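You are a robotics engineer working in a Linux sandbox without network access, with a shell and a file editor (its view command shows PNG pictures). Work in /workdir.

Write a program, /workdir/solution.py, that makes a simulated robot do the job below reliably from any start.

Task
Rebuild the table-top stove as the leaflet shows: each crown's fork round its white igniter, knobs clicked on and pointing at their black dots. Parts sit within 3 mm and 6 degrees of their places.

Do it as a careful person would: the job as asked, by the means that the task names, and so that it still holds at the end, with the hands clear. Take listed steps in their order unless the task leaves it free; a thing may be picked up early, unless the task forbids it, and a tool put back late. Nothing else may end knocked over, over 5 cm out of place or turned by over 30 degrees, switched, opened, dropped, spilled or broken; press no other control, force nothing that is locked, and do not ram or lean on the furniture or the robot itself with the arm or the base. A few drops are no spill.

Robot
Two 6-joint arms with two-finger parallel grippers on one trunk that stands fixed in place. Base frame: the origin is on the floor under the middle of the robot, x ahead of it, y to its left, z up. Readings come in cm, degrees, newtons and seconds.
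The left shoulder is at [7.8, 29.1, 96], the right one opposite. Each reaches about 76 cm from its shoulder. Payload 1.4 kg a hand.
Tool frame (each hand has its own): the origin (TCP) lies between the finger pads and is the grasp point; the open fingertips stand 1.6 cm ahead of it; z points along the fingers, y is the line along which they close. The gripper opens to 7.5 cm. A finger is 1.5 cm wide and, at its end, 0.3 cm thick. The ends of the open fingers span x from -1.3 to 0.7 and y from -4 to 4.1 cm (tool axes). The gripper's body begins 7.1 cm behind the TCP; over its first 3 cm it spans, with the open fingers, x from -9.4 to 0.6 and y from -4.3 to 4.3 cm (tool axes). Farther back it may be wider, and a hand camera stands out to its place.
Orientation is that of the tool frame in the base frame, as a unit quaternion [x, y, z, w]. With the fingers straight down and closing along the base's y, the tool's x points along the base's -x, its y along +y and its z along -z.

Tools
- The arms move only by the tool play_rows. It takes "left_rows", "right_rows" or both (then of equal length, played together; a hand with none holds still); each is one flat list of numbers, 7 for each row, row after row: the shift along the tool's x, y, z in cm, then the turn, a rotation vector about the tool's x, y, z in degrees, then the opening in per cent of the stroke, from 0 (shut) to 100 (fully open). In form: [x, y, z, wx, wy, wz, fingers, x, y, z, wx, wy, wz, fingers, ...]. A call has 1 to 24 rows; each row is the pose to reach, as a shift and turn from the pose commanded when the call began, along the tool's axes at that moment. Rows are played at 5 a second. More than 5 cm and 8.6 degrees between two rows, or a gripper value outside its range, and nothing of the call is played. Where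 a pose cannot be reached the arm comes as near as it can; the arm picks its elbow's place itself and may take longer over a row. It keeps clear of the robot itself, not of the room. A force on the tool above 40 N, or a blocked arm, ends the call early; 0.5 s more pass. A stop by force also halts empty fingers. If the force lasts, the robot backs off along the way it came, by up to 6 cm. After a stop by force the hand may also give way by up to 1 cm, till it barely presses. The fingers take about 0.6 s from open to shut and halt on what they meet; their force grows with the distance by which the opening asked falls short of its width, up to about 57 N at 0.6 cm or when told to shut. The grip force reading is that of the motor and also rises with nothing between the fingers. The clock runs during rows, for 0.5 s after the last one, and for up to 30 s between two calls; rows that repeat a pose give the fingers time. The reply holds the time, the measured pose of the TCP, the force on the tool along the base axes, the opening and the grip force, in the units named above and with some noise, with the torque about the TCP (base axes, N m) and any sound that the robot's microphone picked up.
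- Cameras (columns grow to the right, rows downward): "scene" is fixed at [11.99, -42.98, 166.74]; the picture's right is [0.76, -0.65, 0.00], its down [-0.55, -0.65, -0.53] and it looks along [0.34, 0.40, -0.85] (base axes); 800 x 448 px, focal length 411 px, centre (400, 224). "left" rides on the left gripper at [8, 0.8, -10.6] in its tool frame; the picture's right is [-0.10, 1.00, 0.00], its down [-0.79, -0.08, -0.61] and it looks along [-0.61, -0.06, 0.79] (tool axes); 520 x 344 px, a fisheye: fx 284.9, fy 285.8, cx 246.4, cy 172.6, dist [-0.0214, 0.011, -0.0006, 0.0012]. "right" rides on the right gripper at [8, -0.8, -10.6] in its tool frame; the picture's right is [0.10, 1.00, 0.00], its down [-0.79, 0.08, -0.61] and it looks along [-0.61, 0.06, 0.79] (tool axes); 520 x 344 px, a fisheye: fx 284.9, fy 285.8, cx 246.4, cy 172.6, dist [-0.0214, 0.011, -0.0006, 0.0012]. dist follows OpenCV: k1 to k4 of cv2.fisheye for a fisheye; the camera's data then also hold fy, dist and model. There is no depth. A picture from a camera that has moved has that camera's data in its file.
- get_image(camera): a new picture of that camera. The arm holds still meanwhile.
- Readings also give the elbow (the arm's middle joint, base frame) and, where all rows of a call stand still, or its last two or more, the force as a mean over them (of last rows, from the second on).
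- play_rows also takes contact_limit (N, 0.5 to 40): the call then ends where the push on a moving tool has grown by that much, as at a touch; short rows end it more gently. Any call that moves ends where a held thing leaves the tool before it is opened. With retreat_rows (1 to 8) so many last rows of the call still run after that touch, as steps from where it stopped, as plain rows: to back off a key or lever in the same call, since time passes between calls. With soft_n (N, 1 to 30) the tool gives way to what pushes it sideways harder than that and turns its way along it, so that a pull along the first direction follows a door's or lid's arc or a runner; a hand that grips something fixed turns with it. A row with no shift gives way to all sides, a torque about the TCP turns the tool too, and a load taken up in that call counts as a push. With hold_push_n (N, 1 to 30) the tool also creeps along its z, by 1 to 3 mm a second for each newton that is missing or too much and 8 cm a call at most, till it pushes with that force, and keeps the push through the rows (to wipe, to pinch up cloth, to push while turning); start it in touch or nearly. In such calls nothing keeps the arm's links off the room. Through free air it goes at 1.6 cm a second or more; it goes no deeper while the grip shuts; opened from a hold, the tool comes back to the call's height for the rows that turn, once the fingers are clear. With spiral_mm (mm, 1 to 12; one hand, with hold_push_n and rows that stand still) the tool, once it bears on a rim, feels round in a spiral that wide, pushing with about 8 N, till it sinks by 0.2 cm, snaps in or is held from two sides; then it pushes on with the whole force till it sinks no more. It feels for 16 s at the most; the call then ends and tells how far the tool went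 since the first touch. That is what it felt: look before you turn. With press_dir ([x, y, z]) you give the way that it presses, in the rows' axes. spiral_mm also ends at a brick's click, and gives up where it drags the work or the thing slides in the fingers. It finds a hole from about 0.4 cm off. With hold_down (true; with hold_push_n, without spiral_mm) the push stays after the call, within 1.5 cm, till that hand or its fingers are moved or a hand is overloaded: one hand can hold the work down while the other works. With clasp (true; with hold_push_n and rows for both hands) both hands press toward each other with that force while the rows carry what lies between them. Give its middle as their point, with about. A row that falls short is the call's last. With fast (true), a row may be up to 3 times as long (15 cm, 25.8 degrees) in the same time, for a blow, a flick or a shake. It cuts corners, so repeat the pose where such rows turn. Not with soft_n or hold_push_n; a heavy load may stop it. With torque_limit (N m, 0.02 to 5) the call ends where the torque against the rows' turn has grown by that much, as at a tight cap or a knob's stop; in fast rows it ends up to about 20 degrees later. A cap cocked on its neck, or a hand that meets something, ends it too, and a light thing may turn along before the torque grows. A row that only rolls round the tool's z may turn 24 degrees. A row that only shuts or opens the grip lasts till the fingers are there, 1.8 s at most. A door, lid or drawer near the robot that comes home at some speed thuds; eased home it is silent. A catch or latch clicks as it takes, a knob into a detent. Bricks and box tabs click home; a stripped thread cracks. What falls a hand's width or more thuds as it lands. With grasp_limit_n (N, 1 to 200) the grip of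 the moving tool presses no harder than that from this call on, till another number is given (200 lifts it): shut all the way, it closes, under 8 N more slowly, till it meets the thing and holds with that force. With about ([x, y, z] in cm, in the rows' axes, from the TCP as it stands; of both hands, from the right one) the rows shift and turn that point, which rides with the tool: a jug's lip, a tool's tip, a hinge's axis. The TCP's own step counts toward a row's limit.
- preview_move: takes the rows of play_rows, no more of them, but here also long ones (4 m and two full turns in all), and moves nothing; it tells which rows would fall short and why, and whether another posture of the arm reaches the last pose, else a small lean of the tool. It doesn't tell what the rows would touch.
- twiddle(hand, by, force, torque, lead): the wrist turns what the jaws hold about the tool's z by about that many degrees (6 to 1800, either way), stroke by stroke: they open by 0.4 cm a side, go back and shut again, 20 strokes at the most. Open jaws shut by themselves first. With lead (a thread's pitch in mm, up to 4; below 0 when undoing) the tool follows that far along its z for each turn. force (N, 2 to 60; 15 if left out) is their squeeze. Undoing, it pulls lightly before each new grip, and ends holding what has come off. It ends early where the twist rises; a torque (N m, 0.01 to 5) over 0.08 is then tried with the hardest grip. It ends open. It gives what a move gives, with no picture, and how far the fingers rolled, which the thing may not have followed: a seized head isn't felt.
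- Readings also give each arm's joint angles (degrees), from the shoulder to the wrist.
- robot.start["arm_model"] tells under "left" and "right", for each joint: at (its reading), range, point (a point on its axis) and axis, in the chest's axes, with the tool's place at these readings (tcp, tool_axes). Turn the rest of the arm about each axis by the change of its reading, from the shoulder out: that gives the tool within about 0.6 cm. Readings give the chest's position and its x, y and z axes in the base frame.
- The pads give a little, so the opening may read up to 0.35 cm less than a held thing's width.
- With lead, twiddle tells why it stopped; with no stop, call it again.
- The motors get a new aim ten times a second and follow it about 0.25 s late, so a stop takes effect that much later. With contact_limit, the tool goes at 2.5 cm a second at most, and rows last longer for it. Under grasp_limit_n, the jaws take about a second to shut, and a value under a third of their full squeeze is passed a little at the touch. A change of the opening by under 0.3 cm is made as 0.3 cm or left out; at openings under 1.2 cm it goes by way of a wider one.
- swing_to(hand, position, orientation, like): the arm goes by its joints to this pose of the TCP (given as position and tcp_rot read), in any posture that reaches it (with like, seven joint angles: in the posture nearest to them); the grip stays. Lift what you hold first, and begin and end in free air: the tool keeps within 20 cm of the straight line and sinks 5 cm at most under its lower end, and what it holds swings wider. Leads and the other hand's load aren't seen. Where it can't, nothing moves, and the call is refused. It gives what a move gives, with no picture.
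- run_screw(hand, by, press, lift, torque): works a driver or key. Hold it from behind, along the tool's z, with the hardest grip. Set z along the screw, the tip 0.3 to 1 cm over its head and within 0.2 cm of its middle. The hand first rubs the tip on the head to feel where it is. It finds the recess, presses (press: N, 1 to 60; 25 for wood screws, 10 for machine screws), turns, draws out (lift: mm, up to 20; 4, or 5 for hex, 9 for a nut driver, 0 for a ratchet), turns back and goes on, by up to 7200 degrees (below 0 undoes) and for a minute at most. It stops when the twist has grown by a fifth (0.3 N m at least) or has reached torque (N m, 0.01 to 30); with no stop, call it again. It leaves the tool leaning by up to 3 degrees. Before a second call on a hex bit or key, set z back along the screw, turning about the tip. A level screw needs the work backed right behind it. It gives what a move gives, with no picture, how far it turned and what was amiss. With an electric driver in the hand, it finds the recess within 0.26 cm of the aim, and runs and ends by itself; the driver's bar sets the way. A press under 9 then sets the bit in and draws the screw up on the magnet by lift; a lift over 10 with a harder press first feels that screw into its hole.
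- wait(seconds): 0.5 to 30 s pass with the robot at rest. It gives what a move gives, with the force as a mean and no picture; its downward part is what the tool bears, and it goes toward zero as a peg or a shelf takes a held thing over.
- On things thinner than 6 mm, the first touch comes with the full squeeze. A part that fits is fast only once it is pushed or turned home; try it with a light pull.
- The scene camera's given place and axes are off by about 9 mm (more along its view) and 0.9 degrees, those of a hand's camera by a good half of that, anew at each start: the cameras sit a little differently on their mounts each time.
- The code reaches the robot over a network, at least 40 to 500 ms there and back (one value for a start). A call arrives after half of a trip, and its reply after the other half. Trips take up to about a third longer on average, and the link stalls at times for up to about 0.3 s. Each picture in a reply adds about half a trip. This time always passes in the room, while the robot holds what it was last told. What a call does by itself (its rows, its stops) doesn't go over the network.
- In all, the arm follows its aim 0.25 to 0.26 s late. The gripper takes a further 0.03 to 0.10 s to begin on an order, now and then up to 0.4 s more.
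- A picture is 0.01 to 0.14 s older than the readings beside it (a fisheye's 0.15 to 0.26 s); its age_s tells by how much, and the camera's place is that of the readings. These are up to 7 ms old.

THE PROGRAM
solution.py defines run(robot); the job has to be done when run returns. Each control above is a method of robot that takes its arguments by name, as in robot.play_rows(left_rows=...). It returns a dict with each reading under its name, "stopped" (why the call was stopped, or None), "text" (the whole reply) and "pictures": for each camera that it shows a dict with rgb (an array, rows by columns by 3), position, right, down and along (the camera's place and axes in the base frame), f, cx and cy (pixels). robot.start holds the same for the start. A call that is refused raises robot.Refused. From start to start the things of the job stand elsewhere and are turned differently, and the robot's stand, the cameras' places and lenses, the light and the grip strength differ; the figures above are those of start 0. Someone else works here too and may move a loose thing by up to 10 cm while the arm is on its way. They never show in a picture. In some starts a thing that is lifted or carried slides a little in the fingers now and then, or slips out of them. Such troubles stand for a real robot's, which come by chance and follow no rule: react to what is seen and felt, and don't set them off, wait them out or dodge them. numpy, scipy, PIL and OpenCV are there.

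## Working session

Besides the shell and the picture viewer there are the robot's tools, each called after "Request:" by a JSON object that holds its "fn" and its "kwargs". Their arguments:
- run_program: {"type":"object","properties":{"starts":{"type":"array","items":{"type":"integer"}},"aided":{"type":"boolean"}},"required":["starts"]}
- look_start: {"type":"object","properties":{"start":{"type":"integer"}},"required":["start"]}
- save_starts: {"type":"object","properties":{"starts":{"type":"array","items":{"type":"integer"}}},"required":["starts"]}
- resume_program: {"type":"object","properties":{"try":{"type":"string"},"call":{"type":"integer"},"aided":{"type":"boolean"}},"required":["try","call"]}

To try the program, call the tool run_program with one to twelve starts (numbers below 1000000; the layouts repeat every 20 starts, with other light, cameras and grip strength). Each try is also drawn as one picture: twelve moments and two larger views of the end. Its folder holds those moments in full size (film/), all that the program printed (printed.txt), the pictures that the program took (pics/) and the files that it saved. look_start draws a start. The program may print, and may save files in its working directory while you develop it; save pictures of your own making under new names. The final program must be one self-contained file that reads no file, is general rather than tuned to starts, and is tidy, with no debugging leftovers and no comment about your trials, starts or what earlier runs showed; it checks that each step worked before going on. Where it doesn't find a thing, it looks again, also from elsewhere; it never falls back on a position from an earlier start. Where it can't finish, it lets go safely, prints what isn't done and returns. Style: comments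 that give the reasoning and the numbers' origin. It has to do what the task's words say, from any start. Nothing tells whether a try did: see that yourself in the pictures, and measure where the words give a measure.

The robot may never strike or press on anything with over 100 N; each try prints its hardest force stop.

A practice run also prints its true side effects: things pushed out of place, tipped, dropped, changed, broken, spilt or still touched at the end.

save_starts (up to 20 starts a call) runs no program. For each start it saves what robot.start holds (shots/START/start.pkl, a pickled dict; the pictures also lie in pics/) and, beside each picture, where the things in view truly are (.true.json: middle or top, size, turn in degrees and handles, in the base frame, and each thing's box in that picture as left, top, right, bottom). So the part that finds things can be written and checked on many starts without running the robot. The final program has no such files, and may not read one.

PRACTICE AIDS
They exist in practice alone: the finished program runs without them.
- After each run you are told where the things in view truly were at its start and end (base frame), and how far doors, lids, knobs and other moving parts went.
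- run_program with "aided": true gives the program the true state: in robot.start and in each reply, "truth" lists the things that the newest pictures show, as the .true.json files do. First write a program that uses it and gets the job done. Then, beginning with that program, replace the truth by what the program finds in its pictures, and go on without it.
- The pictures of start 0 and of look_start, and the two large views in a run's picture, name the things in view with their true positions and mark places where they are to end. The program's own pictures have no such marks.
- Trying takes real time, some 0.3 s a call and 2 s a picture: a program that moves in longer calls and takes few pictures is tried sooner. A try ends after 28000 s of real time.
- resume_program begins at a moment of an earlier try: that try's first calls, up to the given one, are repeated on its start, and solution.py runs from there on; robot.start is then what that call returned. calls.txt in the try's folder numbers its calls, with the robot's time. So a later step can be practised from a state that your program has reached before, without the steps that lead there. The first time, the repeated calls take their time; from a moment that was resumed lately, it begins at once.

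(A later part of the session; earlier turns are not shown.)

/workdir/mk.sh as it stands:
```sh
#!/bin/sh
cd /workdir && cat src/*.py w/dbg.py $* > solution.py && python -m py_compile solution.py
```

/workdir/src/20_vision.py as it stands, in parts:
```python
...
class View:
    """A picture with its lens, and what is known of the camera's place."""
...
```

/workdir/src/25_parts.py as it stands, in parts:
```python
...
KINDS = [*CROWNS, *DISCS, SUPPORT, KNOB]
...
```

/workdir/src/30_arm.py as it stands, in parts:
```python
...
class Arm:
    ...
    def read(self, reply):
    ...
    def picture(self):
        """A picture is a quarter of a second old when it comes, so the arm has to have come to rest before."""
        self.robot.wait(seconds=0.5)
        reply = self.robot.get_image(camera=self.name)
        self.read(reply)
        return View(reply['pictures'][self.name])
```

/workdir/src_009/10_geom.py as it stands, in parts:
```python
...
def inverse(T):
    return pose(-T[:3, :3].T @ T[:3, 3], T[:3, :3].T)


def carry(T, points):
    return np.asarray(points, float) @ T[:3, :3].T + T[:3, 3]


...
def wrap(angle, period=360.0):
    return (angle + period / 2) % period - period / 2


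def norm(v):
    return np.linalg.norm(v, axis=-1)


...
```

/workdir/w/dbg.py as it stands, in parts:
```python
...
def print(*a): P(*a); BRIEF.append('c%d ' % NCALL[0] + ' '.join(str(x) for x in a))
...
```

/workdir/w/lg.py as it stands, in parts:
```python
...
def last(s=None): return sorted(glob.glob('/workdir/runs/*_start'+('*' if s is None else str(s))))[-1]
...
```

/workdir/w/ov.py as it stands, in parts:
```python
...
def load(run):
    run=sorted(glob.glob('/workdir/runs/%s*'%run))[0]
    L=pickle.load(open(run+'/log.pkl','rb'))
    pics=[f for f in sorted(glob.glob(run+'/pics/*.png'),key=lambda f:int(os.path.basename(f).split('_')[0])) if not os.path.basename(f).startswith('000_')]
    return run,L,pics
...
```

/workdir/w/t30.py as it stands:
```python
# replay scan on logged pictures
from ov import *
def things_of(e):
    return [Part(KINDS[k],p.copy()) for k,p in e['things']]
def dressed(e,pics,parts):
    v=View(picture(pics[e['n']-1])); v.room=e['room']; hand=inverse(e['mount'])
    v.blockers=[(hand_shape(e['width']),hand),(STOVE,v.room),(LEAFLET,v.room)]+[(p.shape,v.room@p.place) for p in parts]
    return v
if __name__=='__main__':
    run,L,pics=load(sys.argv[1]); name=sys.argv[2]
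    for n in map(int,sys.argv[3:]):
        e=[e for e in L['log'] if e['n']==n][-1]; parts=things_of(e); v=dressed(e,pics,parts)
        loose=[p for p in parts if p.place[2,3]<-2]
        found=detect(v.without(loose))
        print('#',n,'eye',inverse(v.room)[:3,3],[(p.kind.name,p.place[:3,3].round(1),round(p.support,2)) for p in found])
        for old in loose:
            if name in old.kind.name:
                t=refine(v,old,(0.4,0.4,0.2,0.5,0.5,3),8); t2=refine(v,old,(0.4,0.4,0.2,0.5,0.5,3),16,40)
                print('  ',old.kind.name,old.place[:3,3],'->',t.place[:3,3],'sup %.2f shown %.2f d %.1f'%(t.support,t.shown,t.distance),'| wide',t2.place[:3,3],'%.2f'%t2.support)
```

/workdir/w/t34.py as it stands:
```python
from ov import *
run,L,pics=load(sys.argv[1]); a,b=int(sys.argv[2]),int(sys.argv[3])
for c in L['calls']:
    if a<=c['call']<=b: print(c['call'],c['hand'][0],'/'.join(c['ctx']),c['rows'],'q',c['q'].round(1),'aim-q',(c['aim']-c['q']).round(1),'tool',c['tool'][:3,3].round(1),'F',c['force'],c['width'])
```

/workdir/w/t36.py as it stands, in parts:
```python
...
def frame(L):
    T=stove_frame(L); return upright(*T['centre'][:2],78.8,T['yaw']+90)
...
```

```bash
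cd /workdir && tail -8 runs/014_start1/log.txt; python - <<'EOF'
import pickle,glob
f=sorted(glob.glob('/workdir/runs/006_*/log.pkl'))[0]
L=pickle.load(open(f,'rb'))
e=[e for e in L if 'pic' in e and e.get('hand')][0]; print(e.keys(), e['r'].keys())
EOF
```

```text
  File "solution.py", line 1025, in picture
    self.read(reply)
    ~~~~~~~~~^^^^^^^
  File "solution.py", line 792, in read
    self.told = pose(reply[f'{name}_position'], Rotation.from_quat(reply[f'{name}_tcp_rot']).as_matrix())
                     ~~~~~^^^^^^^^^^^^^^^^^^^^
KeyError: 'right_position'

dict_keys(['tag', 'hand', 'pic', 'truth', 'r']) dict_keys(['stopped', 'text', 'time', 'left_position', 'left_tcp_rot', 'left_ft_force', 'left_mean force', 'left_ft_torque', 'left_width', 'left_grip_force', 'left_joint angles', 'left_elbow', 'right_position', 'right_tcp_rot', 'right_ft_force', 'right_mean force', 'right_ft_torque', 'right_width', 'right_grip_force', 'right_joint angles', 'right_elbow', 'chest position', 'chest axes', 'truth'])
```

```bash
cd /workdir && python - <<'EOF'
p='src/30_arm.py'; s=open(p).read()
s=s.replace('''        self.robot.wait(seconds=0.5)
        reply = self.robot.get_image(camera=self.name)
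        self.read(reply)
        return View(reply['pictures'][self.name])''','''        self.read(self.robot.wait(seconds=0.5))
        return View(self.robot.get_image(camera=self.name)['pictures'][self.name])''')
open(p,'w').write(s)
EOF
./mk.sh
```

```text
(no output)
```

Request:
{"fn": "run_program", "kwargs": {"starts": [9], "aided": true}}

```text
start 9: the program ran to its end; ended at 825 s after 605 calls; force stops 0; side effects: none; picture: runs/015_start9/film.png
truly, at the start (base frame, cm): table-top stove middle [66.1, -12.0, 77.4], turned -91.0 degrees; large burner crown middle [47.2, -1.1, 74.8], turned -155.0 degrees; large burner disc middle [55.0, -41.5, 74.6], turned -66.0 degrees; pan support middle [71.1, 22.5, 76.1], turned -103.0 degrees; small burner crown middle [49.7, -21.7, 74.8], turned 139.0 degrees; small burner disc middle [56.2, -49.8, 74.6], turned 8.0 degrees; pan support middle [72.4, -44.5, 76.1], turned -21.0 degrees; medium burner crown middle [47.9, -11.2, 74.8], turned 178.0 degrees; medium burner disc middle [42.3, -47.3, 74.6], turned 69.0 degrees; pan support middle [51.8, 20.1, 76.1], turned -51.0 degrees; red stove knob middle [49.1, 7.4, 75.2], turned -51.0 degrees; red stove knob middle [42.2, -29.3, 75.2], turned 75.0 degrees; red stove knob middle [49.1, -33.4, 75.2], turned -47.0 degrees
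truly, at the end (base frame, cm): table-top stove middle [66.1, -12.0, 77.4], turned -91.0 degrees; large burner crown middle [68.7, 2.0, 80.2], turned -90.0 degrees; large burner disc middle [69.3, 1.9, 81.0], turned -35.0 degrees; pan support middle [69.1, -12.1, 80.9], turned 180.0 degrees; small burner crown middle [68.6, -12.0, 80.2], turned -89.0 degrees; small burner disc middle [69.2, -12.0, 81.0], turned 68.0 degrees; pan support middle [69.0, -26.1, 80.9], turned -1.0 degrees; medium burner crown middle [68.3, -26.0, 80.2], turned -91.0 degrees; medium burner disc middle [68.9, -26.0, 81.0], turned 114.0 degrees; pan support middle [69.4, 2.1, 80.9], turned -90.0 degrees; red stove knob middle [58.7, 2.1, 80.2], turned -91.0 degrees; red stove knob middle [58.5, -11.9, 80.2], turned -91.0 degrees; red stove knob middle [58.3, -25.9, 80.2], turned -90.0 degrees
c457 knob does not lie as it was seen before.
calls 605 pics 133 robot time 824.5 real 1241
```

```bash
cd /workdir && ls runs/015_start9; cat runs/015_start9/printed.txt | cut -c1-300; python - <<'EOF'
import pickle,numpy as np
L=pickle.load(open('/workdir/runs/015_start9/log.pkl','rb'))
c=np.array(L['creep']); print(np.percentile(np.linalg.norm(c[:,:3],axis=1),[50,90,99,100]),np.percentile(np.linalg.norm(c[:,3:],axis=1),[50,90,99,100]))
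EOF
grep -E "TAKE|Setback|STOP|SITS|SLID|Not done" runs/015_start9/log.txt | cut -c1-130; grep -c push_in runs/015_start9/log.txt
```

```text
calls.txt
film
film.png
log.pkl
log.txt
pics
printed.txt
solution.py
c457 knob does not lie as it was seen before.
calls 605 pics 133 robot time 824.5 real 1241
[0.04153054 0.12388886 0.18292647 0.19359471] [0.06061928 0.14344713 0.21854344 0.23742477]
TAKE large crown left [-18.79  10.13  -4.73] tilt 19 head -49 cost 39.7 [-18.79  10.13] c31
TAKE large crown left [-18.85  10.25  -4.75] tilt 56 head -29 cost 33.9 final c53
  SITS large crown 0.79 [0.07 0.   0.21 1.31]
TAKE medium crown right [-18.31  -0.21  -4.74] tilt 48 head -60 cost 7.2 final c91
  SITS medium crown 0.76 [ 0.06  0.02  0.31 -0.29]
TAKE small crown right [-16.58 -10.54  -4.76] tilt 19 head 22 cost 13.1 [-20. -12.] c136
TAKE small crown right [-20.12 -12.05  -4.75] tilt 50 head -30 cost 6.7 final c156
    #46 c197 fix 0.64/345 d0.21 load 0.70 SLID [ 0.3 -0.   0.3  1.6 -5.4 -0.6] at [ 3.04 -0.06  0.41] lean 4.7 yaw 0.6 w 3.59
  SITS small crown 0.80 [0.03 0.01 0.51 1.55]
TAKE large disc right [-10.79 -29.73  -4.77] tilt 14 head -15 cost 35.1 [-17.  -8.] c202
TAKE large disc left [-17.06  -8.13  -4.75] tilt 56 head -15 cost 28.8 final c225
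  SITS large disc 0.68 [ 0.07 -0.01  0.45  0.  ]
TAKE medium disc right [-23.17 -36.48  -4.75] tilt 44 head -44 cost 5.0 final c291
  SITS medium disc 0.68 [ 0.02 -0.03  0.5   0.  ]
TAKE small disc right [ -9.46 -38.07  -4.75] tilt 48 head -45 cost 8.9 final c318
  SITS small disc 0.76 [ 0.09 -0.02  0.56  0.  ]
TAKE pan support left [-14.97  31.87  -4.69] tilt 52 head -5 cost 7.9 final c341
  SITS pan support 0.66 [0.1  0.   0.33 0.45]
TAKE pan support right [  6.43 -32.77  -4.84] tilt 52 head 24 cost 8.1 final c372
  SITS pan support 0.62 [ 0.1  -0.01  0.18 -0.45]
TAKE pan support left [ 4.58 34.49 -4.76] tilt 44 head 18 cost 17.1 [-12.  30.] c401
TAKE pan support right [-11.94  30.13  -4.75] tilt 46 head 59 cost 6.2 final c424
  SITS pan support 0.64 [ 0.08 -0.05  0.34  0.27]
TAKE knob left [-17.65  19.11  -4.92] tilt 40 head 6 cost 5.1 final c453
  Setback: the knob does not lie as it was seen before.
TAKE knob left [-17.4   19.06  -4.7 ] tilt 40 head -5 cost 5.0 final c459
  SITS knob 0.74 [0.05 0.   1.04 0.14]
TAKE knob right [-16.72 -21.54  -4.45] tilt 19 head 27 cost 1.2 final c496
    #118 c529 fix 0.69/190 d0.14 load 0.76 SLID [ 0.1 -0.1 -0.1  0.5  1.7  0.1] at [ -7.64 -14.02   0.36] lean 1.3 yaw 0.0 w 3.30
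  SITS knob 0.80 [0.05 0.06 0.97 0.1 ]
TAKE knob right [-23.72 -17.68  -4.79] tilt 0 head -45 cost 8.4 [-17. -20.] c538
TAKE knob right [-17.18 -20.08  -4.75] tilt 30 head -29 cost 2.6 final c564
  SITS knob 0.78 [ 0.08  0.07  1.13 -0.17]
15
```

Request:
{"fn": "run_program", "kwargs": {"starts": [1,4,6,8,12,13,14,15,16,17,18,19], "aided": true}}

```text
start 1: the program ran to its end; ended at 767 s after 486 calls; force stops 0; side effects: none; picture: runs/016_start1/film.png
truly, at the start (base frame, cm): table-top stove middle [59.4, -7.3, 77.4], turned -89.0 degrees; large burner crown middle [42.5, 4.7, 74.8], turned -159.0 degrees; large burner disc middle [50.6, -34.6, 74.6], turned -106.0 degrees; pan support middle [68.2, 23.4, 76.1], turned 81.0 degrees; small burner crown middle [41.3, -13.0, 74.8], turned -21.0 degrees; small burner disc middle [59.2, -39.7, 74.6], turned -156.0 degrees; pan support middle [78.6, -38.4, 76.1], turned 13.0 degrees; medium burner crown middle [41.9, -4.9, 74.8], turned 89.0 degrees; medium burner disc middle [42.0, -35.7, 74.6], turned -15.0 degrees; pan support middle [47.3, 30.1, 76.1], turned 18.0 degrees; red stove knob middle [42.1, 14.9, 75.2], turned 57.0 degrees; red stove knob middle [41.1, -21.3, 75.2], turned -104.0 degrees; red stove knob middle [39.7, -28.4, 75.2], turned 61.0 degrees
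truly, at the end (base frame, cm): table-top stove middle [59.4, -7.3, 77.4], turned -89.0 degrees; large burner crown middle [61.5, 6.8, 80.2], turned -89.0 degrees; large burner disc middle [62.1, 6.9, 81.0], turned -91.0 degrees; pan support middle [62.6, -21.3, 80.9], turned 90.0 degrees; small burner crown middle [61.7, -7.2, 80.2], turned -88.0 degrees; small burner disc middle [62.4, -7.2, 81.0], turned -81.0 degrees; pan support middle [62.4, -7.2, 80.9], turned 91.0 degrees; medium burner crown middle [62.0, -21.2, 80.2], turned -89.0 degrees; medium burner disc middle [62.6, -21.2, 81.0], turned 30.0 degrees; pan support middle [62.1, 6.8, 80.9], turned 1.0 degrees; red stove knob middle [51.8, -7.4, 80.2], turned -90.0 degrees; red stove knob middle [51.5, 6.6, 80.2], turned -89.0 degrees; red stove knob middle [52.0, -21.4, 80.2], turned -88.0 degrees
c140 STOP row 7 (right hand): held thing left tool; commande
calls 486 pics 109 robot time 766.5 real 1265

start 4: the program ran to its end; ended at 812 s after 520 calls; force stops 0; side effects: none; picture: runs/016_start4/film.png
truly, at the start (base frame, cm): table-top stove middle [55.8, 0.1, 77.4], turned -90.0 degrees; large burner crown middle [38.3, 9.5, 74.8], turned -167.0 degrees; large burner disc middle [46.1, -28.2, 74.6], turned 109.0 degrees; pan support middle [70.4, 32.9, 76.1], turned 97.0 degrees; small burner crown middle [39.3, -9.0, 74.8], turned -143.0 degrees; small burner disc middle [54.4, -35.6, 74.6], turned 166.0 degrees; pan support middle [72.4, -35.0, 76.1], turned -35.0 degrees; medium burner crown middle [38.7, 1.0, 74.8], turned 91.0 degrees; medium burner disc middle [40.3, -38.5, 74.6], turned 156.0 degrees; pan support middle [41.3, 35.6, 76.1], turned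 -155.0 degrees; red stove knob middle [40.5, 23.0, 75.2], turned 34.0 degrees; red stove knob middle [35.7, -16.7, 75.2], turned -101.0 degrees; red stove knob middle [36.6, -30.3, 75.2], turned 143.0 degrees
truly, at the end (base frame, cm): table-top stove middle [55.8, 0.1, 77.4], turned -90.0 degrees; large burner crown middle [58.3, 14.1, 80.2], turned -90.0 degrees; large burner disc middle [58.9, 14.1, 81.0], turned 124.0 degrees; pan support middle [58.8, 0.2, 80.9], turned 90.0 degrees; small burner crown middle [58.1, 0.0, 80.2], turned -90.0 degrees; small burner disc middle [58.7, 0.0, 81.0], turned -134.0 degrees; pan support middle [58.8, -14.0, 80.9], turned 0.0 degrees; medium burner crown middle [58.1, -13.9, 80.2], turned -91.0 degrees; medium burner disc middle [58.7, -13.9, 81.0], turned -159.0 degrees; pan support middle [58.7, 14.0, 80.9], turned 179.0 degrees; red stove knob middle [48.2, 14.1, 80.2], turned -89.0 degrees; red stove knob middle [48.2, 0.1, 80.2], turned -90.0 degrees; red stove knob middle [48.1, -13.9, 80.2], turned -92.0 degrees
c139 STOP row 7 (right hand): held thing left tool; commande
calls 520 pics 114 robot time 811.8 real 1299

start 6: the program ran to its end; ended at 820 s after 495 calls; force stops 0; side effects: none; picture: runs/016_start6/film.png
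truly, at the start (base frame, cm): table-top stove middle [56.3, -0.7, 77.4], turned -91.0 degrees; large burner crown middle [39.3, 8.0, 74.8], turned 156.0 degrees; large burner disc middle [52.7, -31.7, 74.6], turned -58.0 degrees; pan support middle [66.4, 32.4, 76.1], turned -89.0 degrees; small burner crown middle [33.3, -7.5, 74.8], turned 150.0 degrees; small burner disc middle [35.3, -32.2, 74.6], turned 123.0 degrees; pan support middle [69.6, -33.0, 76.1], turned 37.0 degrees; medium burner crown middle [37.8, -0.7, 74.8], turned 90.0 degrees; medium burner disc middle [42.7, -37.6, 74.6], turned -102.0 degrees; pan support middle [45.5, 34.5, 76.1], turned -177.0 degrees; red stove knob middle [37.7, 19.0, 75.2], turned 77.0 degrees; red stove knob middle [41.6, -6.4, 75.2], turned 179.0 degrees; red stove knob middle [35.1, -25.1, 75.2], turned 163.0 degrees
truly, at the end (base frame, cm): table-top stove middle [56.3, -0.7, 77.4], turned -91.0 degrees; large burner crown middle [58.9, 13.3, 80.2], turned -90.0 degrees; large burner disc middle [59.5, 13.3, 81.0], turned -28.0 degrees; pan support middle [59.4, -0.8, 80.9], turned -90.0 degrees; small burner crown middle [58.7, -0.8, 80.2], turned -91.0 degrees; small burner disc middle [59.4, -0.8, 81.0], turned 168.0 degrees; pan support middle [59.1, -14.9, 80.9], turned 89.0 degrees; medium burner crown middle [58.6, -14.7, 80.2], turned -90.0 degrees; medium burner disc middle [59.2, -14.7, 81.0], turned -72.0 degrees; pan support middle [59.5, 13.2, 80.9], turned 90.0 degrees; red stove knob middle [48.8, 13.3, 80.2], turned -91.0 degrees; red stove knob middle [48.7, -0.7, 80.2], turned -89.0 degrees; red stove knob middle [48.6, -14.7, 80.2], turned -92.0 degrees
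c319 pan support does not lie as it was seen before.
calls 495 pics 108 robot time 819.4 real 1274

start 8: the program ran to its end; ended at 890 s after 589 calls; force stops 0; side effects: none; picture: runs/016_start8/film.png
truly, at the start (base frame, cm): table-top stove middle [60.0, -1.0, 77.4], turned -90.0 degrees; large burner crown middle [42.2, 11.0, 74.8], turned 135.0 degrees; large burner disc middle [48.8, -27.8, 74.6], turned -85.0 degrees; pan support middle [63.3, 31.8, 76.1], turned -135.0 degrees; small burner crown middle [41.3, -8.8, 74.8], turned -53.0 degrees; small burner disc middle [54.0, -36.7, 74.6], turned 24.0 degrees; pan support middle [66.3, -33.0, 76.1], turned -160.0 degrees; medium burner crown middle [41.8, -1.5, 74.8], turned 90.0 degrees; medium burner disc middle [39.0, -37.0, 74.6], turned -133.0 degrees; pan support middle [44.7, 33.8, 76.1], turned 92.0 degrees; red stove knob middle [41.4, 20.9, 75.2], turned -16.0 degrees; red stove knob middle [40.1, -15.6, 75.2], turned -105.0 degrees; red stove knob middle [40.6, -26.5, 75.2], turned -67.0 degrees
truly, at the end (base frame, cm): table-top stove middle [60.0, -1.0, 77.4], turned -90.0 degrees; large burner crown middle [62.4, 13.0, 80.2], turned -90.0 degrees; large burner disc middle [63.1, 13.0, 81.0], turned -114.0 degrees; pan support middle [63.0, 13.0, 80.9], turned 180.0 degrees; small burner crown middle [62.4, -0.9, 80.2], turned -89.0 degrees; small burner disc middle [63.0, -0.9, 81.0], turned 69.0 degrees; pan support middle [63.0, -15.1, 80.9], turned -91.0 degrees; medium burner crown middle [62.5, -15.0, 80.2], turned -90.0 degrees; medium burner disc middle [63.2, -15.0, 81.6], turned -54.0 degrees; pan support middle [63.1, -0.9, 80.9],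 turned -1.0 degrees; red stove knob middle [52.4, 13.0, 80.2], turned -89.0 degrees; red stove knob middle [52.4, -1.0, 80.2], turned -89.0 degrees; red stove knob middle [52.4, -15.0, 80.2], turned -89.0 degrees
c266 STOP row 6 (right hand): held thing left tool; commande
calls 589 pics 127 robot time 889.8 real 1451

start 12: the program ran to its end; ended at 849 s after 583 calls; force stops 0; side effects: none; picture: runs/016_start12/film.png
truly, at the start (base frame, cm): table-top stove middle [65.0, 4.0, 77.4], turned -90.0 degrees; large burner crown middle [46.6, 15.0, 74.8], turned -25.0 degrees; large burner disc middle [47.6, -25.5, 74.6], turned -8.0 degrees; pan support middle [70.6, 36.0, 76.1], turned 142.0 degrees; small burner crown middle [49.0, -2.7, 74.8], turned -41.0 degrees; small burner disc middle [42.5, -33.7, 74.6], turned 23.0 degrees; pan support middle [70.4, -28.0, 76.1], turned -44.0 degrees; medium burner crown middle [48.6, 5.5, 74.8], turned 97.0 degrees; medium burner disc middle [50.8, -37.7, 74.6], turned 79.0 degrees; pan support middle [51.7, 36.6, 76.1], turned 126.0 degrees; red stove knob middle [48.8, 23.6, 75.2], turned 43.0 degrees; red stove knob middle [49.6, -10.6, 75.2], turned -121.0 degrees; red stove knob middle [45.7, -17.8, 75.2], turned -43.0 degrees
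truly, at the end (base frame, cm): table-top stove middle [65.0, 4.0, 77.4], turned -90.0 degrees; large burner crown middle [67.4, 18.0, 80.2], turned -90.0 degrees; large burner disc middle [68.1, 18.0, 81.0], turned -8.0 degrees; pan support middle [68.0, 18.0, 80.9], turned 90.0 degrees; small burner crown middle [67.4, 4.0, 80.2], turned -90.0 degrees; small burner disc middle [68.1, 4.0, 81.0], turned 9.0 degrees; pan support middle [68.0, -10.0, 80.9], turned 0.0 degrees; medium burner crown middle [67.4, -10.0, 80.2], turned -89.0 degrees; medium burner disc middle [68.1, -9.9, 81.0], turned 95.0 degrees; pan support middle [68.0, 4.0, 80.9], turned 90.0 degrees; red stove knob middle [57.4, 4.0, 80.2], turned -90.0 degrees; red stove knob middle [57.4, 18.0, 80.2], turned -91.0 degrees; red stove knob middle [57.4, -10.0, 80.2], turned -88.0 degrees
c221 STOP row 4 (left hand): held thing left tool; commanded
calls 583 pics 127 robot time 848.5 real 1415

start 13: the program ran to its end; ended at 964 s after 527 calls; force stops 0; side effects: none; picture: runs/016_start13/film.png
truly, at the start (base frame, cm): table-top stove middle [56.1, 9.5, 77.4], turned -89.0 degrees; large burner crown middle [37.6, 17.5, 74.8], turned 95.0 degrees; large burner disc middle [59.6, -21.2, 74.6], turned -91.0 degrees; pan support middle [65.8, 44.5, 76.1], turned 178.0 degrees; small burner crown middle [36.7, 1.0, 74.8], turned -30.0 degrees; small burner disc middle [41.2, -26.8, 74.6], turned 142.0 degrees; pan support middle [77.7, -27.8, 76.1], turned 152.0 degrees; medium burner crown middle [38.9, 9.1, 74.8], turned -147.0 degrees; medium burner disc middle [36.0, -19.7, 74.6], turned -95.0 degrees; pan support middle [43.1, 42.4, 76.1], turned -118.0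 degrees; red stove knob middle [38.6, 29.3, 75.2], turned -83.0 degrees; red stove knob middle [36.7, -6.1, 75.2], turned -110.0 degrees; red stove knob middle [48.0, -19.9, 75.2], turned -63.0 degrees
truly, at the end (base frame, cm): table-top stove middle [56.1, 9.5, 77.4], turned -89.0 degrees; large burner crown middle [58.2, 23.5, 80.2], turned -89.0 degrees; large burner disc middle [58.9, 23.5, 81.0], turned -60.0 degrees; pan support middle [59.3, -4.4, 80.9], turned 145.0 degrees; small burner crown middle [58.4, 9.6, 80.2], turned -89.0 degrees; small burner disc middle [59.1, 9.6, 81.0], turned 157.0 degrees; pan support middle [59.0, 9.5, 80.9], turned -178.0 degrees; medium burner crown middle [58.8, -4.5, 80.2], turned -89.0 degrees; medium burner disc middle [59.4, -4.4, 81.0], turned -95.0 degrees; pan support middle [58.8, 23.6, 80.9], turned -179.0 degrees; red stove knob middle [48.2, 23.3, 80.2], turned -89.0 degrees; red stove knob middle [48.5, 9.3, 80.2], turned -90.0 degrees; red stove knob middle [48.8, -4.7, 80.2], turned -89.0 degrees
c42 STOP row 7 (left hand): held thing left tool; commanded 
calls 527 pics 117 robot time 964.0 real 1578

start 14: the program ran to its end; ended at 823 s after 503 calls; force stops 0; side effects: none; picture: runs/016_start14/film.png
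truly, at the start (base frame, cm): table-top stove middle [59.4, 4.9, 77.4], turned -91.0 degrees; large burner crown middle [42.1, 13.7, 74.8], turned 114.0 degrees; large burner disc middle [57.3, -33.0, 74.6], turned -126.0 degrees; pan support middle [72.6, 36.7, 76.1], turned -23.0 degrees; small burner crown middle [43.0, -3.2, 74.8], turned -32.0 degrees; small burner disc middle [47.0, -27.4, 74.6], turned 114.0 degrees; pan support middle [72.6, -29.8, 76.1], turned 101.0 degrees; medium burner crown middle [40.5, 4.9, 74.8], turned 99.0 degrees; medium burner disc middle [39.1, -28.0, 74.6], turned -119.0 degrees; pan support middle [51.3, 35.8, 76.1], turned -169.0 degrees; red stove knob middle [43.2, 24.4, 75.2], turned -75.0 degrees; red stove knob middle [42.0, -11.0, 75.2], turned -113.0 degrees; red stove knob middle [41.4, -19.2, 75.2], turned -33.0 degrees
truly, at the end (base frame, cm): table-top stove middle [59.4, 4.9, 77.4], turned -91.0 degrees; large burner crown middle [62.0, 18.9, 80.2], turned -91.0 degrees; large burner disc middle [62.6, 18.9, 81.0], turned -65.0 degrees; pan support middle [62.4, 4.8, 80.9], turned -91.0 degrees; small burner crown middle [61.8, 4.9, 80.2], turned -91.0 degrees; small burner disc middle [62.4, 4.9, 81.0], turned 129.0 degrees; pan support middle [62.2, -9.1, 80.9], turned 179.0 degrees; medium burner crown middle [61.5, -9.2, 80.2], turned -90.0 degrees; medium burner disc middle [62.1, -9.2, 81.0], turned -89.0 degrees; pan support middle [62.6, 18.8, 80.9], turned 88.0 degrees; red stove knob middle [52.0, 19.0, 80.2], turned -91.0 degrees; red stove knob middle [51.8, 5.0, 80.2], turned -93.0 degrees; red stove knob middle [51.6, -9.0, 80.2], turned -91.0 degrees
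c304 pan support does not lie as it was seen before.
calls 503 pics 111 robot time 823.1 real 1306

start 15: the program ran to its end; ended at 945 s after 550 calls; force stops 0; side effects: none; picture: runs/016_start15/film.png
truly, at the start (base frame, cm): table-top stove middle [60.0, -6.0, 77.4], turned -90.0 degrees; large burner crown middle [43.8, 5.2, 74.8], turned 167.0 degrees; large burner disc middle [51.9, -32.5, 74.6], turned -78.0 degrees; pan support middle [78.0, 25.3, 76.1], turned -79.0 degrees; small burner crown middle [44.5, -14.4, 74.8], turned -70.0 degrees; small burner disc middle [50.0, -43.0, 74.6], turned 108.0 degrees; pan support middle [64.9, -39.6, 76.1], turned -21.0 degrees; medium burner crown middle [40.7, -4.1, 74.8], turned 74.0 degrees; medium burner disc middle [42.5, -35.3, 74.6], turned 3.0 degrees; pan support middle [46.9, 30.8, 76.1], turned -120.0 degrees; red stove knob middle [41.5, 17.5, 75.2], turned -152.0 degrees; red stove knob middle [42.0, -21.0, 75.2], turned -110.0 degrees; red stove knob middle [43.5, -27.5, 75.2], turned -40.0 degrees
truly, at the end (base frame, cm): table-top stove middle [60.0, -6.0, 77.4], turned -90.0 degrees; large burner crown middle [62.4, 8.0, 80.2], turned -91.0 degrees; large burner disc middle [62.9, 7.9, 81.0], turned 9.0 degrees; pan support middle [62.9, -5.9, 80.9], turned -90.0 degrees; small burner crown middle [62.5, -6.0, 80.2], turned -90.0 degrees; small burner disc middle [63.1, -5.9, 81.0], turned 167.0 degrees; pan support middle [63.0, -19.9, 80.9], turned 0.0 degrees; medium burner crown middle [62.4, -20.0, 80.2], turned -90.0 degrees; medium burner disc middle [63.1, -20.0, 81.0], turned 33.0 degrees; pan support middle [62.9, 8.0, 80.9], turned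 125.0 degrees; red stove knob middle [52.4, 8.0, 80.2], turned -91.0 degrees; red stove knob middle [52.4, -20.0, 80.2], turned -90.0 degrees; red stove knob middle [52.4, -6.0, 80.2], turned -89.0 degrees
c479 knob is not where it was. | c514 knob does not lie as it was seen before.
calls 550 pics 119 robot time 944.7 real 1464

start 16: the program ran to its end; ended at 813 s after 541 calls; force stops 0; side effects: none; picture: runs/016_start16/film.png
truly, at the start (base frame, cm): table-top stove middle [56.5, -8.5, 77.4], turned -91.0 degrees; large burner crown middle [35.7, 2.3, 74.8], turned -163.0 degrees; large burner disc middle [35.2, -40.6, 74.6], turned -116.0 degrees; pan support middle [62.2, 25.4, 76.1], turned -86.0 degrees; small burner crown middle [35.7, -15.8, 74.8], turned -46.0 degrees; small burner disc middle [46.2, -43.2, 74.6], turned 44.0 degrees; pan support middle [67.2, -40.9, 76.1], turned 43.0 degrees; medium burner crown middle [34.7, -5.7, 74.8], turned 92.0 degrees; medium burner disc middle [47.0, -35.8, 74.6], turned 177.0 degrees; pan support middle [43.4, 27.1, 76.1], turned -128.0 degrees; red stove knob middle [40.4, 12.5, 75.2], turned 150.0 degrees; red stove knob middle [41.1, -28.6, 75.2], turned -69.0 degrees; red stove knob middle [31.9, -31.1, 75.2], turned 148.0 degrees
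truly, at the end (base frame, cm): table-top stove middle [56.5, -8.5, 77.4], turned -91.0 degrees; large burner crown middle [59.3, 5.5, 80.2], turned -92.0 degrees; large burner disc middle [59.9, 5.5, 81.0], turned -25.0 degrees; pan support middle [59.4, -8.6, 80.9], turned -92.0 degrees; small burner crown middle [58.8, -8.6, 80.2], turned -91.0 degrees; small burner disc middle [59.5, -8.6, 81.0], turned 104.0 degrees; pan support middle [59.1, -22.5, 80.9], turned 89.0 degrees; medium burner crown middle [58.6, -22.5, 80.2], turned -92.0 degrees; medium burner disc middle [59.3, -22.5, 81.0], turned -53.0 degrees; pan support middle [59.8, 5.4, 80.9], turned 179.0 degrees; red stove knob middle [49.2, 5.7, 80.2], turned -92.0 degrees; red stove knob middle [48.6, -22.3, 80.2], turned -91.0 degrees; red stove knob middle [48.9, -8.3, 80.2], turned -93.0 degrees
c219 STOP row 6 (right hand): held thing left tool; commande | c228 medium disc does not lie as it was seen before. | c249 STOP row 7 (right hand): held thing left tool; commande
calls 541 pics 121 robot time 812.8 real 1306

start 17: the program ran to its end; ended at 818 s after 534 calls; force stops 0; side effects: none; picture: runs/016_start17/film.png
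truly, at the start (base frame, cm): table-top stove middle [55.4, 8.1, 77.4], turned -87.0 degrees; large burner crown middle [37.3, 18.2, 74.8], turned -157.0 degrees; large burner disc middle [63.5, -22.4, 74.6], turned 149.0 degrees; pan support middle [62.7, 41.4, 76.1], turned -71.0 degrees; small burner crown middle [38.3, 1.9, 74.8], turned 2.0 degrees; small burner disc middle [33.2, -24.9, 74.6], turned -138.0 degrees; pan support middle [78.9, -24.4, 76.1], turned 130.0 degrees; medium burner crown middle [38.2, 8.9, 74.8], turned 84.0 degrees; medium burner disc middle [48.7, -22.4, 74.6], turned 73.0 degrees; pan support middle [41.3, 40.1, 76.1], turned -59.0 degrees; red stove knob middle [34.3, 27.0, 75.2], turned 71.0 degrees; red stove knob middle [36.0, -5.6, 75.2], turned -112.0 degrees; red stove knob middle [36.0, -12.8, 75.2], turned -53.0 degrees
truly, at the end (base frame, cm): table-top stove middle [55.4, 8.1, 77.4], turned -87.0 degrees; large burner crown middle [57.1, 22.2, 80.2], turned -87.0 degrees; large burner disc middle [57.7, 22.2, 81.0], turned 164.0 degrees; pan support middle [59.1, -5.7, 80.9], turned -70.0 degrees; small burner crown middle [57.9, 8.2, 80.2], turned -87.0 degrees; small burner disc middle [58.5, 8.2, 81.0], turned -123.0 degrees; pan support middle [58.4, 8.3, 80.9], turned -177.0 degrees; medium burner crown middle [58.6, -5.7, 80.2], turned -87.0 degrees; medium burner disc middle [59.2, -5.7, 81.0], turned 29.0 degrees; pan support middle [57.8, 22.2, 80.9], turned -87.0 degrees; red stove knob middle [47.8, 7.7, 80.2], turned -86.0 degrees; red stove knob middle [47.1, 21.7, 80.2], turned -87.0 degrees; red stove knob middle [48.6, -6.3, 80.2], turned -87.0 degrees
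c241 medium disc does not lie as it was seen before. | c282 small disc is not where it was. | c294 small disc is not where it was.
calls 534 pics 116 robot time 818.4 real 1299

start 18: the program ran to its end; ended at 1006 s after 647 calls; force stops 0; side effects: none; picture: runs/016_start18/film.png
truly, at the start (base frame, cm): table-top stove middle [59.9, -12.2, 77.4], turned -92.0 degrees; large burner crown middle [41.8, -1.5, 74.8], turned -163.0 degrees; large burner disc middle [45.7, -38.7, 74.6], turned -1.0 degrees; pan support middle [65.1, 22.0, 76.1], turned -29.0 degrees; small burner crown middle [42.9, -19.0, 74.8], turned -26.0 degrees; small burner disc middle [43.1, -46.4, 74.6], turned 64.0 degrees; pan support middle [74.3, -46.1, 76.1], turned 71.0 degrees; medium burner crown middle [43.0, -11.6, 74.8], turned 95.0 degrees; medium burner disc middle [52.9, -47.5, 74.6], turned -169.0 degrees; pan support middle [48.2, 23.2, 76.1], turned 169.0 degrees; red stove knob middle [41.7, 10.2, 75.2], turned 64.0 degrees; red stove knob middle [40.5, -27.4, 75.2], turned -105.0 degrees; red stove knob middle [38.4, -34.6, 75.2], turned 3.0 degrees
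truly, at the end (base frame, cm): table-top stove middle [59.9, -12.2, 77.4], turned -92.0 degrees; large burner crown middle [63.0, 1.7, 80.2], turned -93.0 degrees; large burner disc middle [63.6, 1.7, 81.0], turned 43.0 degrees; pan support middle [63.5, 1.6, 80.9], turned -92.0 degrees; small burner crown middle [62.3, -12.3, 80.2], turned -92.0 degrees; small burner disc middle [62.8, -12.4, 81.0], turned 140.0 degrees; pan support middle [62.4, -26.3, 80.9], turned 88.0 degrees; medium burner crown middle [61.8, -26.4, 80.2], turned -92.0 degrees; medium burner disc middle [62.4, -26.4, 81.0], turned -154.0 degrees; pan support middle [62.8, -12.4, 80.9], turned 178.0 degrees; red stove knob middle [52.4, -11.9, 80.2], turned -92.0 degrees; red stove knob middle [52.9, 2.1, 80.2], turned -90.0 degrees; red stove knob middle [51.8, -25.9, 80.2], turned -91.0 degrees
c35 large crown does not lie as it was seen before. | c84 medium crown does not lie as it was seen before. | c89 medium crown does not lie as it was seen before. | c197 large disc is not where it was. | c262 medium disc does not lie as it was seen before. | c412 pan support does not lie as it was seen before. | c424 pan support does not lie as it was seen before. | c436 pan support does not lie as it was seen before.
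calls 647 pics 141 robot time 1006.0 real 1696

start 19: the program ran to its end; ended at 734 s after 521 calls; force stops 0; side effects: none; picture: runs/016_start19/film.png
truly, at the start (base frame, cm): table-top stove middle [60.0, 2.8, 77.4], turned -92.0 degrees; large burner crown middle [42.6, 13.6, 74.8], turned -160.0 degrees; large burner disc middle [47.2, -24.0, 74.6], turned -91.0 degrees; pan support middle [73.9, 35.1, 76.1], turned -143.0 degrees; small burner crown middle [40.6, -3.8, 74.8], turned -128.0 degrees; small burner disc middle [58.4, -25.8, 74.6], turned 122.0 degrees; pan support middle [73.5, -30.2, 76.1], turned -41.0 degrees; medium burner crown middle [40.2, 4.8, 74.8], turned 80.0 degrees; medium burner disc middle [43.4, -33.6, 74.6], turned -92.0 degrees; pan support middle [53.5, 35.6, 76.1], turned -85.0 degrees; red stove knob middle [44.3, 22.5, 75.2], turned -12.0 degrees; red stove knob middle [40.9, -12.3, 75.2], turned -139.0 degrees; red stove knob middle [39.5, -25.6, 75.2], turned -93.0 degrees
truly, at the end (base frame, cm): table-top stove middle [60.0, 2.8, 77.4], turned -92.0 degrees; large burner crown middle [62.8, 16.6, 80.2], turned -92.0 degrees; large burner disc middle [63.3, 16.6, 81.0], turned -106.0 degrees; pan support middle [62.9, 2.7, 80.9], turned 178.0 degrees; small burner crown middle [62.4, 2.7, 80.2], turned -93.0 degrees; small burner disc middle [63.1, 2.7, 81.0], turned 121.0 degrees; pan support middle [62.5, -11.4, 80.9], turned -2.0 degrees; medium burner crown middle [61.9, -11.3, 80.2], turned -91.0 degrees; medium burner disc middle [62.5, -11.3, 81.0], turned -47.0 degrees; pan support middle [63.3, 16.6, 80.9], turned 178.0 degrees; red stove knob middle [52.8, 17.0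, 80.2], turned -92.0 degrees; red stove knob middle [52.4, 3.0, 80.2], turned -93.0 degrees; red stove knob middle [51.9, -11.0, 80.2], turned -91.0 degrees

calls 521 pics 117 robot time 733.6 real 1189
```

```bash
cd /workdir && for s in 13 15 17; do echo "== $s"; awk '/TAKE pan/{p=1} /TAKE knob/{p=0} p' runs/016_start$s/log.txt | grep -v -E "loose|press|let_go|push_in|^seat" | cut -c1-165 | head -48; done
```

```text
== 13
TAKE pan support left [-12.28  33.22  -4.69] tilt 14 head 15 cost 2.3 final c314
  #74 c319 fix 0.78/300 d0.21
  close [-12.27  33.23  -4.75] 60.7 miss [-0.16  0.01 -4.59]
  #75 c322 fix 0.77/180 d0.07
  close [-12.3   33.25  -4.69] 60.8 miss [ 0.17  0.09 -0.07]
  #76 c327 fix 0.73/574 d0.16 load 0.70  [ 0.   0.  -0.   0.2  0.1  0. ] at [ 3.01 13.93  3.75] lean 0.2 yaw -0.3 w 0.67
  #77 c333 fix 0.72/484 d0.17 load 0.74  [ 0.   0.  -0.   0.2  0.  -0. ] at [ 2.95 13.86  0.67] lean 0.1 yaw -0.1 w 0.67
  #78 c338 fix 0.73/499 d0.03 load 0.72  [ 0.   0.  -0.   0.3  0.  -0. ] at [ 2.91 14.01  1.01] lean 0.3 yaw -0.2 w 0.67
    #79 c342 fix 0.74/467 d0.07 load 0.74  [ 0.   0.1 -0.   0.3 -0.   0.3] at [ 3.05 13.98 -0.02] lean 0.2 yaw -0.1 w 0.67
  #80 c347 fix 0.67/602 d0.04
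  SITS pan support 0.70 [ 0.05 -0.05  0.33  0.  ]
TAKE pan support left [10.45 34.81 -4.74] tilt 35 head 41 cost 4.0 final c347
  #81 c350 fix NO 0.59/10 d0.21
  close [10.45 35.19 -4.81] 87.0 miss [ 0.05  0.45 -4.38]
  #82 c353 fix NO 0.81/10 d0.36
  close [10.43 35.05 -4.77] 87.1 miss [ 0.11 -0.08 -0.32]
  #83 c359 fix NO 0.85/9 d0.20
  close [10.48 34.9  -4.75] 86.8 miss [ 0.02 -0.07  0.28]
  #84 c364 fix NO 0.75/10 d0.23
  close [10.47 34.89 -4.73] 86.8 miss [ 0.03 -0.05 -0.01]
  #85 c370 fix 0.79/266 d0.27 load 0.72  [-0.  -0.1  0.   0.   0.3 -0. ] at [  3.   -13.64   3.95] lean 0.5 yaw -0.2 w 0.67
  #86 c376 fix 0.73/184 d0.08 load 0.72  [-0.  -0.1  0.  -0.   0.2 -0.2] at [  2.82 -14.09   0.38] lean 0.3 yaw 0.2 w 0.67
  #87 c381 fix 0.74/195 d0.13 load 0.71  [-0.  -0.1  0.   0.   0.1 -0. ] at [  2.94 -14.13   0.9 ] lean 0.1 yaw -0.1 w 0.67
  #88 c384 fix 0.74/191 d0.08 load 0.72  [-0.  -0.1  0.  -0.   0.1 -0.1] at [  2.93 -14.04   0.86] lean 0.1 yaw 0.1 w 0.67
    #89 c388 fix 0.75/185 d0.10 load 0.72  [-0.  -0.   0.  -0.  -0.1 -0.2] at [  3.01 -14.09   0.05] lean 0.2 yaw -0.2 w 0.67
  #90 c393 fix 0.61/280 d0.03
  SITS pan support 0.74 [ 0.08  0.01  0.37 -0.56]
TAKE pan support right [ 20.73 -37.68  -4.84] tilt 50 head 15 cost 9.1 final c393
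  #91 c397 fix NO 0.71/4 d0.23
  close [ 20.83 -37.63  -5.05] 60.9 miss [-0.11  0.22 -5.37]
  #92 c401 fix NO 0.73/4 d0.39
  close [ 20.74 -37.65  -5.  ] 60.9 miss [-0.07 -0.02 -0.19]
  #93 c406 fix 0.63/320 d0.16 load 0.59  [ 0.2 -0.2  0.1 -1.7 -2.5 -0.2] at [ 2.79 -0.5   3.35] lean 3.2 yaw 89.9 w 0.67
  #94 c412 fix 0.60/267 d0.14 load 0.58  [ 0.2 -0.2  0.1 -1.8 -2.4 -0.2] at [3.02 0.2  1.  ] lean 0.2 yaw 90.2 w 0.67
  #95 c418 fix 0.57/279 d0.03 load 0.59  [ 0.2 -0.2  0.1 -1.8 -2.4 -0.1] at [3.07 0.09 1.14] lean 0.0 yaw 89.9 w 0.67
    #96 c422 fix 0.63/238 d0.08 load 0.53  [ 0.1 -0.2  0.1 -1.6 -1.9 -0.4] at [2.98 0.05 0.05] lean 0.6 yaw 90.4 w 0.67
  #97 c427 fix 0.59/291 d0.03
  SITS pan support 0.63 [ 0.07 -0.03  0.35  0.43]
== 15
TAKE pan support left [-13.1   36.87  -4.73] tilt 30 head 15 cost 4.2 final c343
  #76 c347 fix 0.72/212 d0.26
  close [-13.02  36.76  -4.71] 60.1 miss [ 0.   -0.2  -4.53]
  #77 c350 fix 0.62/196 d0.09
  close [-13.09  36.74  -4.68] 60.2 miss [ 0.06 -0.07 -0.3 ]
  #78 c353 fix 0.61/182 d0.03
  close [-13.1   36.77  -4.66] 60.3 miss [-0.13  0.04 -0.03]
  #79 c358 fix 0.71/622 d0.20 load 0.68  [ 0.   0.1 -0.   0.1  0.1  0.1] at [ 2.97 13.85  3.98] lean 0.3 yaw -0.2 w 0.66
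  #80 c364 fix 0.70/519 d0.05 load 0.67  [ 0.   0.1 -0.   0.2 -0.   0.1] at [ 2.9  13.99  0.65] lean 0.4 yaw 0.0 w 0.66
    #81 c368 fix 0.70/509 d0.07 load 0.70  [ 0.1  0.1 -0.   0.2 -0.2  0. ] at [ 3.02 13.91  0.03] lean 0.1 yaw 0.0 w 0.66
  #82 c373 fix 0.61/661 d0.02
  SITS pan support 0.70 [0.06 0.02 0.28 0.15]
TAKE pan support right [  4.59 -33.95  -4.85] tilt 30 head 23 cost 2.6 final c373
  #83 c377 fix 0.74/324 d0.18
  close [  4.87 -33.6   -4.78] 69.0 miss [ 0.15  0.34 -4.71]
  #84 c380 fix 0.70/240 d0.08
  close [  4.82 -33.6   -4.74] 68.9 miss [ 0.01  0.1  -0.21]
  #85 c386 fix 0.70/224 d0.09
  close [  4.83 -33.54  -4.73] 68.8 miss [ 0.26 -0.1   0.56]
  #86 c391 fix 0.70/241 d0.06
  close [  4.82 -33.56  -4.75] 68.9 miss [ 0.01 -0.09 -0.11]
  #87 c396 fix 0.72/508 d0.21 load 0.70  [-0.  -0.1  0.1 -0.2 -0.2  0.4] at [  2.45 -13.99   3.52] lean 0.6 yaw 89.9 w 0.66
  #88 c402 fix 0.67/426 d0.14 load 0.70  [-0.  -0.1  0.1 -0.3 -0.2  0.5] at [  3.03 -13.91   0.82] lean 0.1 yaw 90.0 w 0.66
    #89 c406 fix 0.71/414 d0.07 load 0.75  [-0.  -0.1  0.2 -0.6 -0.2  0.5] at [  3.03 -13.95   0.02] lean 0.3 yaw 89.9 w 0.66
  #90 c411 fix 0.63/549 d0.05
  SITS pan support 0.72 [ 0.09 -0.03  0.25 -0.26]
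TAKE pan support left [18.03 31.18 -4.81] tilt 50 head -18 cost 11.8 final c411
  #91 c415 fix NO 0.67/12 d0.13
  close [18.24 31.04 -4.82] 11.1 miss [ 0.06 -0.02 -4.69]
  #92 c418 fix NO 0.88/10 d0.20
  close [18.14 31.09 -4.85] 11.2 miss [-0.06  0.02 -0.31]
  #93 c421 fix NO 0.87/7 d0.20
  close [18.13 31.12 -4.82] 11.2 miss [0.   0.05 0.13]
  #94 c426 fix 0.77/341 d0.22 load 0.67  [ 0.  -0.  -0.  -0.7 -0.3  0.3] at [2.75 0.31 3.32] lean 1.7 yaw 0.2 w 0.68
  #95 c432 fix 0.69/278 d0.25 load 0.63  [ 0.   0.  -0.  -0.7 -0.4  0.4] at [ 2.98 -0.28  0.96] lean 0.4 yaw -0.3 w 0.68
  #96 c438 fix 0.71/284 d0.04 load 0.60  [ 0.   0.  -0.  -0.6 -0.4  0.4] at [ 3.04 -0.    1.11] lean 0.0 yaw -0.1 w 0.68
    #97 c442 fix 0.69/238 d0.15 load 0.66  [ 0.   0.  -0.  -0.6 -0.4  0.4] at [2.95 0.05 0.02] lean 0.1 yaw -0.1 w 0.68
  #98 c447 fix 0.62/330 d0.03
  SITS pan support 0.64 [0.09 0.01 0.11 0.06]
== 17
TAKE pan support left [-12.37  32.77  -4.74] tilt 10 head -17 cost 2.6 final c339
  #76 c342 fix 0.59/312 d0.32
  close [-12.49  32.83  -4.71] 27.7 miss [ 0.04  0.21 -4.64]
  #77 c345 fix 0.53/178 d0.10
  close [-12.47  32.84  -4.69] 27.6 miss [ 0.16  0.06 -0.11]
  #78 c350 fix 0.69/565 d0.15 load 0.67  [ 0.1  0.1 -0.1  0.4 -0.5  0.3] at [ 3.04 13.92  3.91] lean 0.6 yaw -0.2 w 0.68
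  #79 c356 fix 0.65/402 d0.09 load 0.65  [ 0.1  0.1 -0.   0.4 -0.4  0.2] at [ 2.87 14.05  0.71] lean 0.2 yaw 0.1 w 0.68
  #80 c360 fix 0.66/413 d0.03 load 0.64  [ 0.1  0.1 -0.1  0.3 -0.4  0.1] at [ 3.06 13.97  0.92] lean 0.2 yaw -0.1 w 0.68
    #81 c364 fix 0.68/385 d0.06 load 0.69  [ 0.1  0.1 -0.   0.5 -0.5  0.3] at [ 3.1  13.93 -0.06] lean 0.4 yaw -0.1 w 0.68
  #82 c369 fix 0.62/592 d0.04
  SITS pan support 0.70 [ 0.08 -0.03  0.43  0.11]
TAKE pan support left [ 9.1  32.9  -4.79] tilt 35 head -29 cost 4.4 final c369
  #83 c372 fix NO 0.78/84 d0.42
  close [ 9.04 33.12 -4.95] 15.7 miss [ 0.17  0.18 -4.51]
  #84 c375 fix NO 0.75/41 d0.45
  close [ 9.03 33.11 -4.93] 15.7 miss [ 0.08  0.09 -0.15]
  #85 c381 fix 0.74/253 d0.29 load 0.71  [ 0.1  0.1 -0.1 -0.1 -0.5 -0.1] at [  2.99 -14.09   4.33] lean 0.0 yaw -0.3 w 0.68
  #86 c387 fix 0.73/191 d0.10 load 0.70  [ 0.1  0.1 -0.1 -0.2 -0.5  0.1] at [  2.92 -13.99   0.15] lean 0.3 yaw -0.1 w 0.68
  #87 c391 fix 0.74/196 d0.06 load 0.69  [ 0.1  0.1 -0.1 -0.2 -0.5  0.1] at [  3.   -14.06   1.07] lean 0.4 yaw -0.1 w 0.68
    #88 c395 fix 0.73/189 d0.10 load 0.69  [ 0.1  0.1 -0.1  0.1 -0.5  0.1] at [  3.06 -14.11  -0.  ] lean 0.4 yaw -0.0 w 0.65
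  #89 c400 fix 0.58/269 d0.03
  SITS pan support 0.73 [ 0.06 -0.01  0.32  0.15]
TAKE pan support right [ 21.7  -33.61  -4.8 ] tilt 50 head -7 cost 8.4 final c400
  #90 c404 fix NO 0.00/0 d0.00
  close [ 21.81 -33.71  -4.8 ] 37.2 miss [ 0.02 -0.12 -4.69]
  #91 c407 fix NO 0.00/0 d0.00
  close [ 21.73 -33.85  -4.8 ] 37.1 miss [ 0.17 -0.08  0.09]
  #92 c412 fix 0.68/341 d0.31 load 0.63  [-0.  -0.   0.   0.3 -0.1  0.4] at [ 2.73 -0.24  3.23] lean 1.0 yaw 89.7 w 0.68
  #93 c418 fix 0.64/264 d0.10 load 0.64  [-0.  -0.   0.   0.2 -0.2  0.4] at [2.94 0.09 0.88] lean 0.3 yaw 90.0 w 0.68
    #94 c422 fix 0.68/240 d0.09 load 0.66  [-0.  -0.   0.   0.1 -0.2 -0.1] at [2.95 0.05 0.03] lean 0.1 yaw 90.5 w 0.68
  #95 c427 fix 0.62/349 d0.03
  SITS pan support 0.62 [ 0.1  -0.01  0.18  0.05]
```

```bash
cd /workdir/w && cat > t41.py <<'EOF'
# when did things that were not held move?
from t36 import *
for r in sys.argv[1:]:
    run,L,pics=load(r); St=frame(L); last={}
    for e in L['log']:
        for t in e['truth'] or []:
            if 'leaflet' in t['name']: continue
            c=carry(inverse(St),t['centre'])
            if c[2]<0 and 'top' not in t['name'] or (e['held'] and norm(c-(e['tool']@e['held'][1])[:3,3])<4 and all(w in t['name'] for w in KINDS[e['held'][0]].name.split())): continue
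            key=(t['name'],round(c[1]/14)); now=(c,t['yaw'],t['tilt'],e['n'],e['call'])
            if key in last and (norm(last[key][0]-c)>0.25 or abs(wrap(last[key][1]-t['yaw']))>3): print(r,key,'#%d c%d -> #%d c%d'%(*last[key][3:],e['n'],e['call']),last[key][0],last[key][1],'->',c,t['yaw'],t['tilt'])
            last[key]=now
EOF
python t41.py 016_start13 016_start15 016_start17 016_start8; python t34.py 016_start13 402 410
```

```text
016_start13 ('pan support', -1) #92 c401 -> #93 c406 [  3.06 -14.06   2.1 ] 91.0 -> [  2.96 -13.95   2.1 ] 145.0 0
016_start15 ('pan support', 1) #93 c421 -> #94 c426 [ 3.  14.   2.1] -180.0 -> [ 2.9 14.   2.1] 125.0 0
016_start17 ('pan support', -1) #91 c407 -> #92 c412 [  3.07 -14.08   2.1 ] -87.0 -> [  2.97 -13.97   2.1 ] -70.0 0
402 r take 2 q [ -1.7  75.1  41.6  15.1  75.9 -12.4] aim-q [-0.1 -0.2  0.5 -0.1 -0.3  0. ] tool [ 15.5 -39.1  -0.8] F [0.1, -0.3, 0.4] 0.67
403 r take 12 q [ -1.8  71.8  37.7  22.2  75.8 -12.5] aim-q [-0.1 -2.5  0.9 -3.6 -0.5  0.2] tool [ 15.6 -39.2   3.7] F [3.6, -0.7, -2.5] 0.67
404 r seat 15 q [34.  49.1 71.8 10.4 80.8 -7.9] aim-q [ 0.2 -1.9 -0.4 -2.8 -0.1  0.3] tool [-1.  -4.1  7.9] F [0.4, 0.3, -3.6] 0.67
407 r seat 10 q [33.9 50.2 78.1  0.2 79.6 -7.2] aim-q [-0.2 -0.7 -0.1 -3.8 -0.3  0.4] tool [-1.1 -3.9  5.2] F [1.7, 1.0, -2.0] 0.67
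408 r seat 1 q [34.  50.6 78.1 -0.4 79.9 -7. ] aim-q [-0.2 -0.7 -0.4 -3.5 -0.3  0.3] tool [-1.  -3.9  4.9] F [0.9, 1.0, -2.7] 0.67
409 r seat 1 q [33.8 50.6 78.1 -0.4 79.8 -7.1] aim-q [-0.1 -0.7 -0.8 -3.3 -0.2  0.3] tool [-0.9 -4.   4.9] F [0.3, 0.6, -2.9] 0.67
410 r seat 1 q [33.9 50.8 77.5 -0.1 79.8 -7.1] aim-q [-0.1 -0.9 -0.6 -3.3 -0.1  0.2] tool [-0.9 -3.8  5. ] F [-3.2, -2.2, -2.0] 0.67
```

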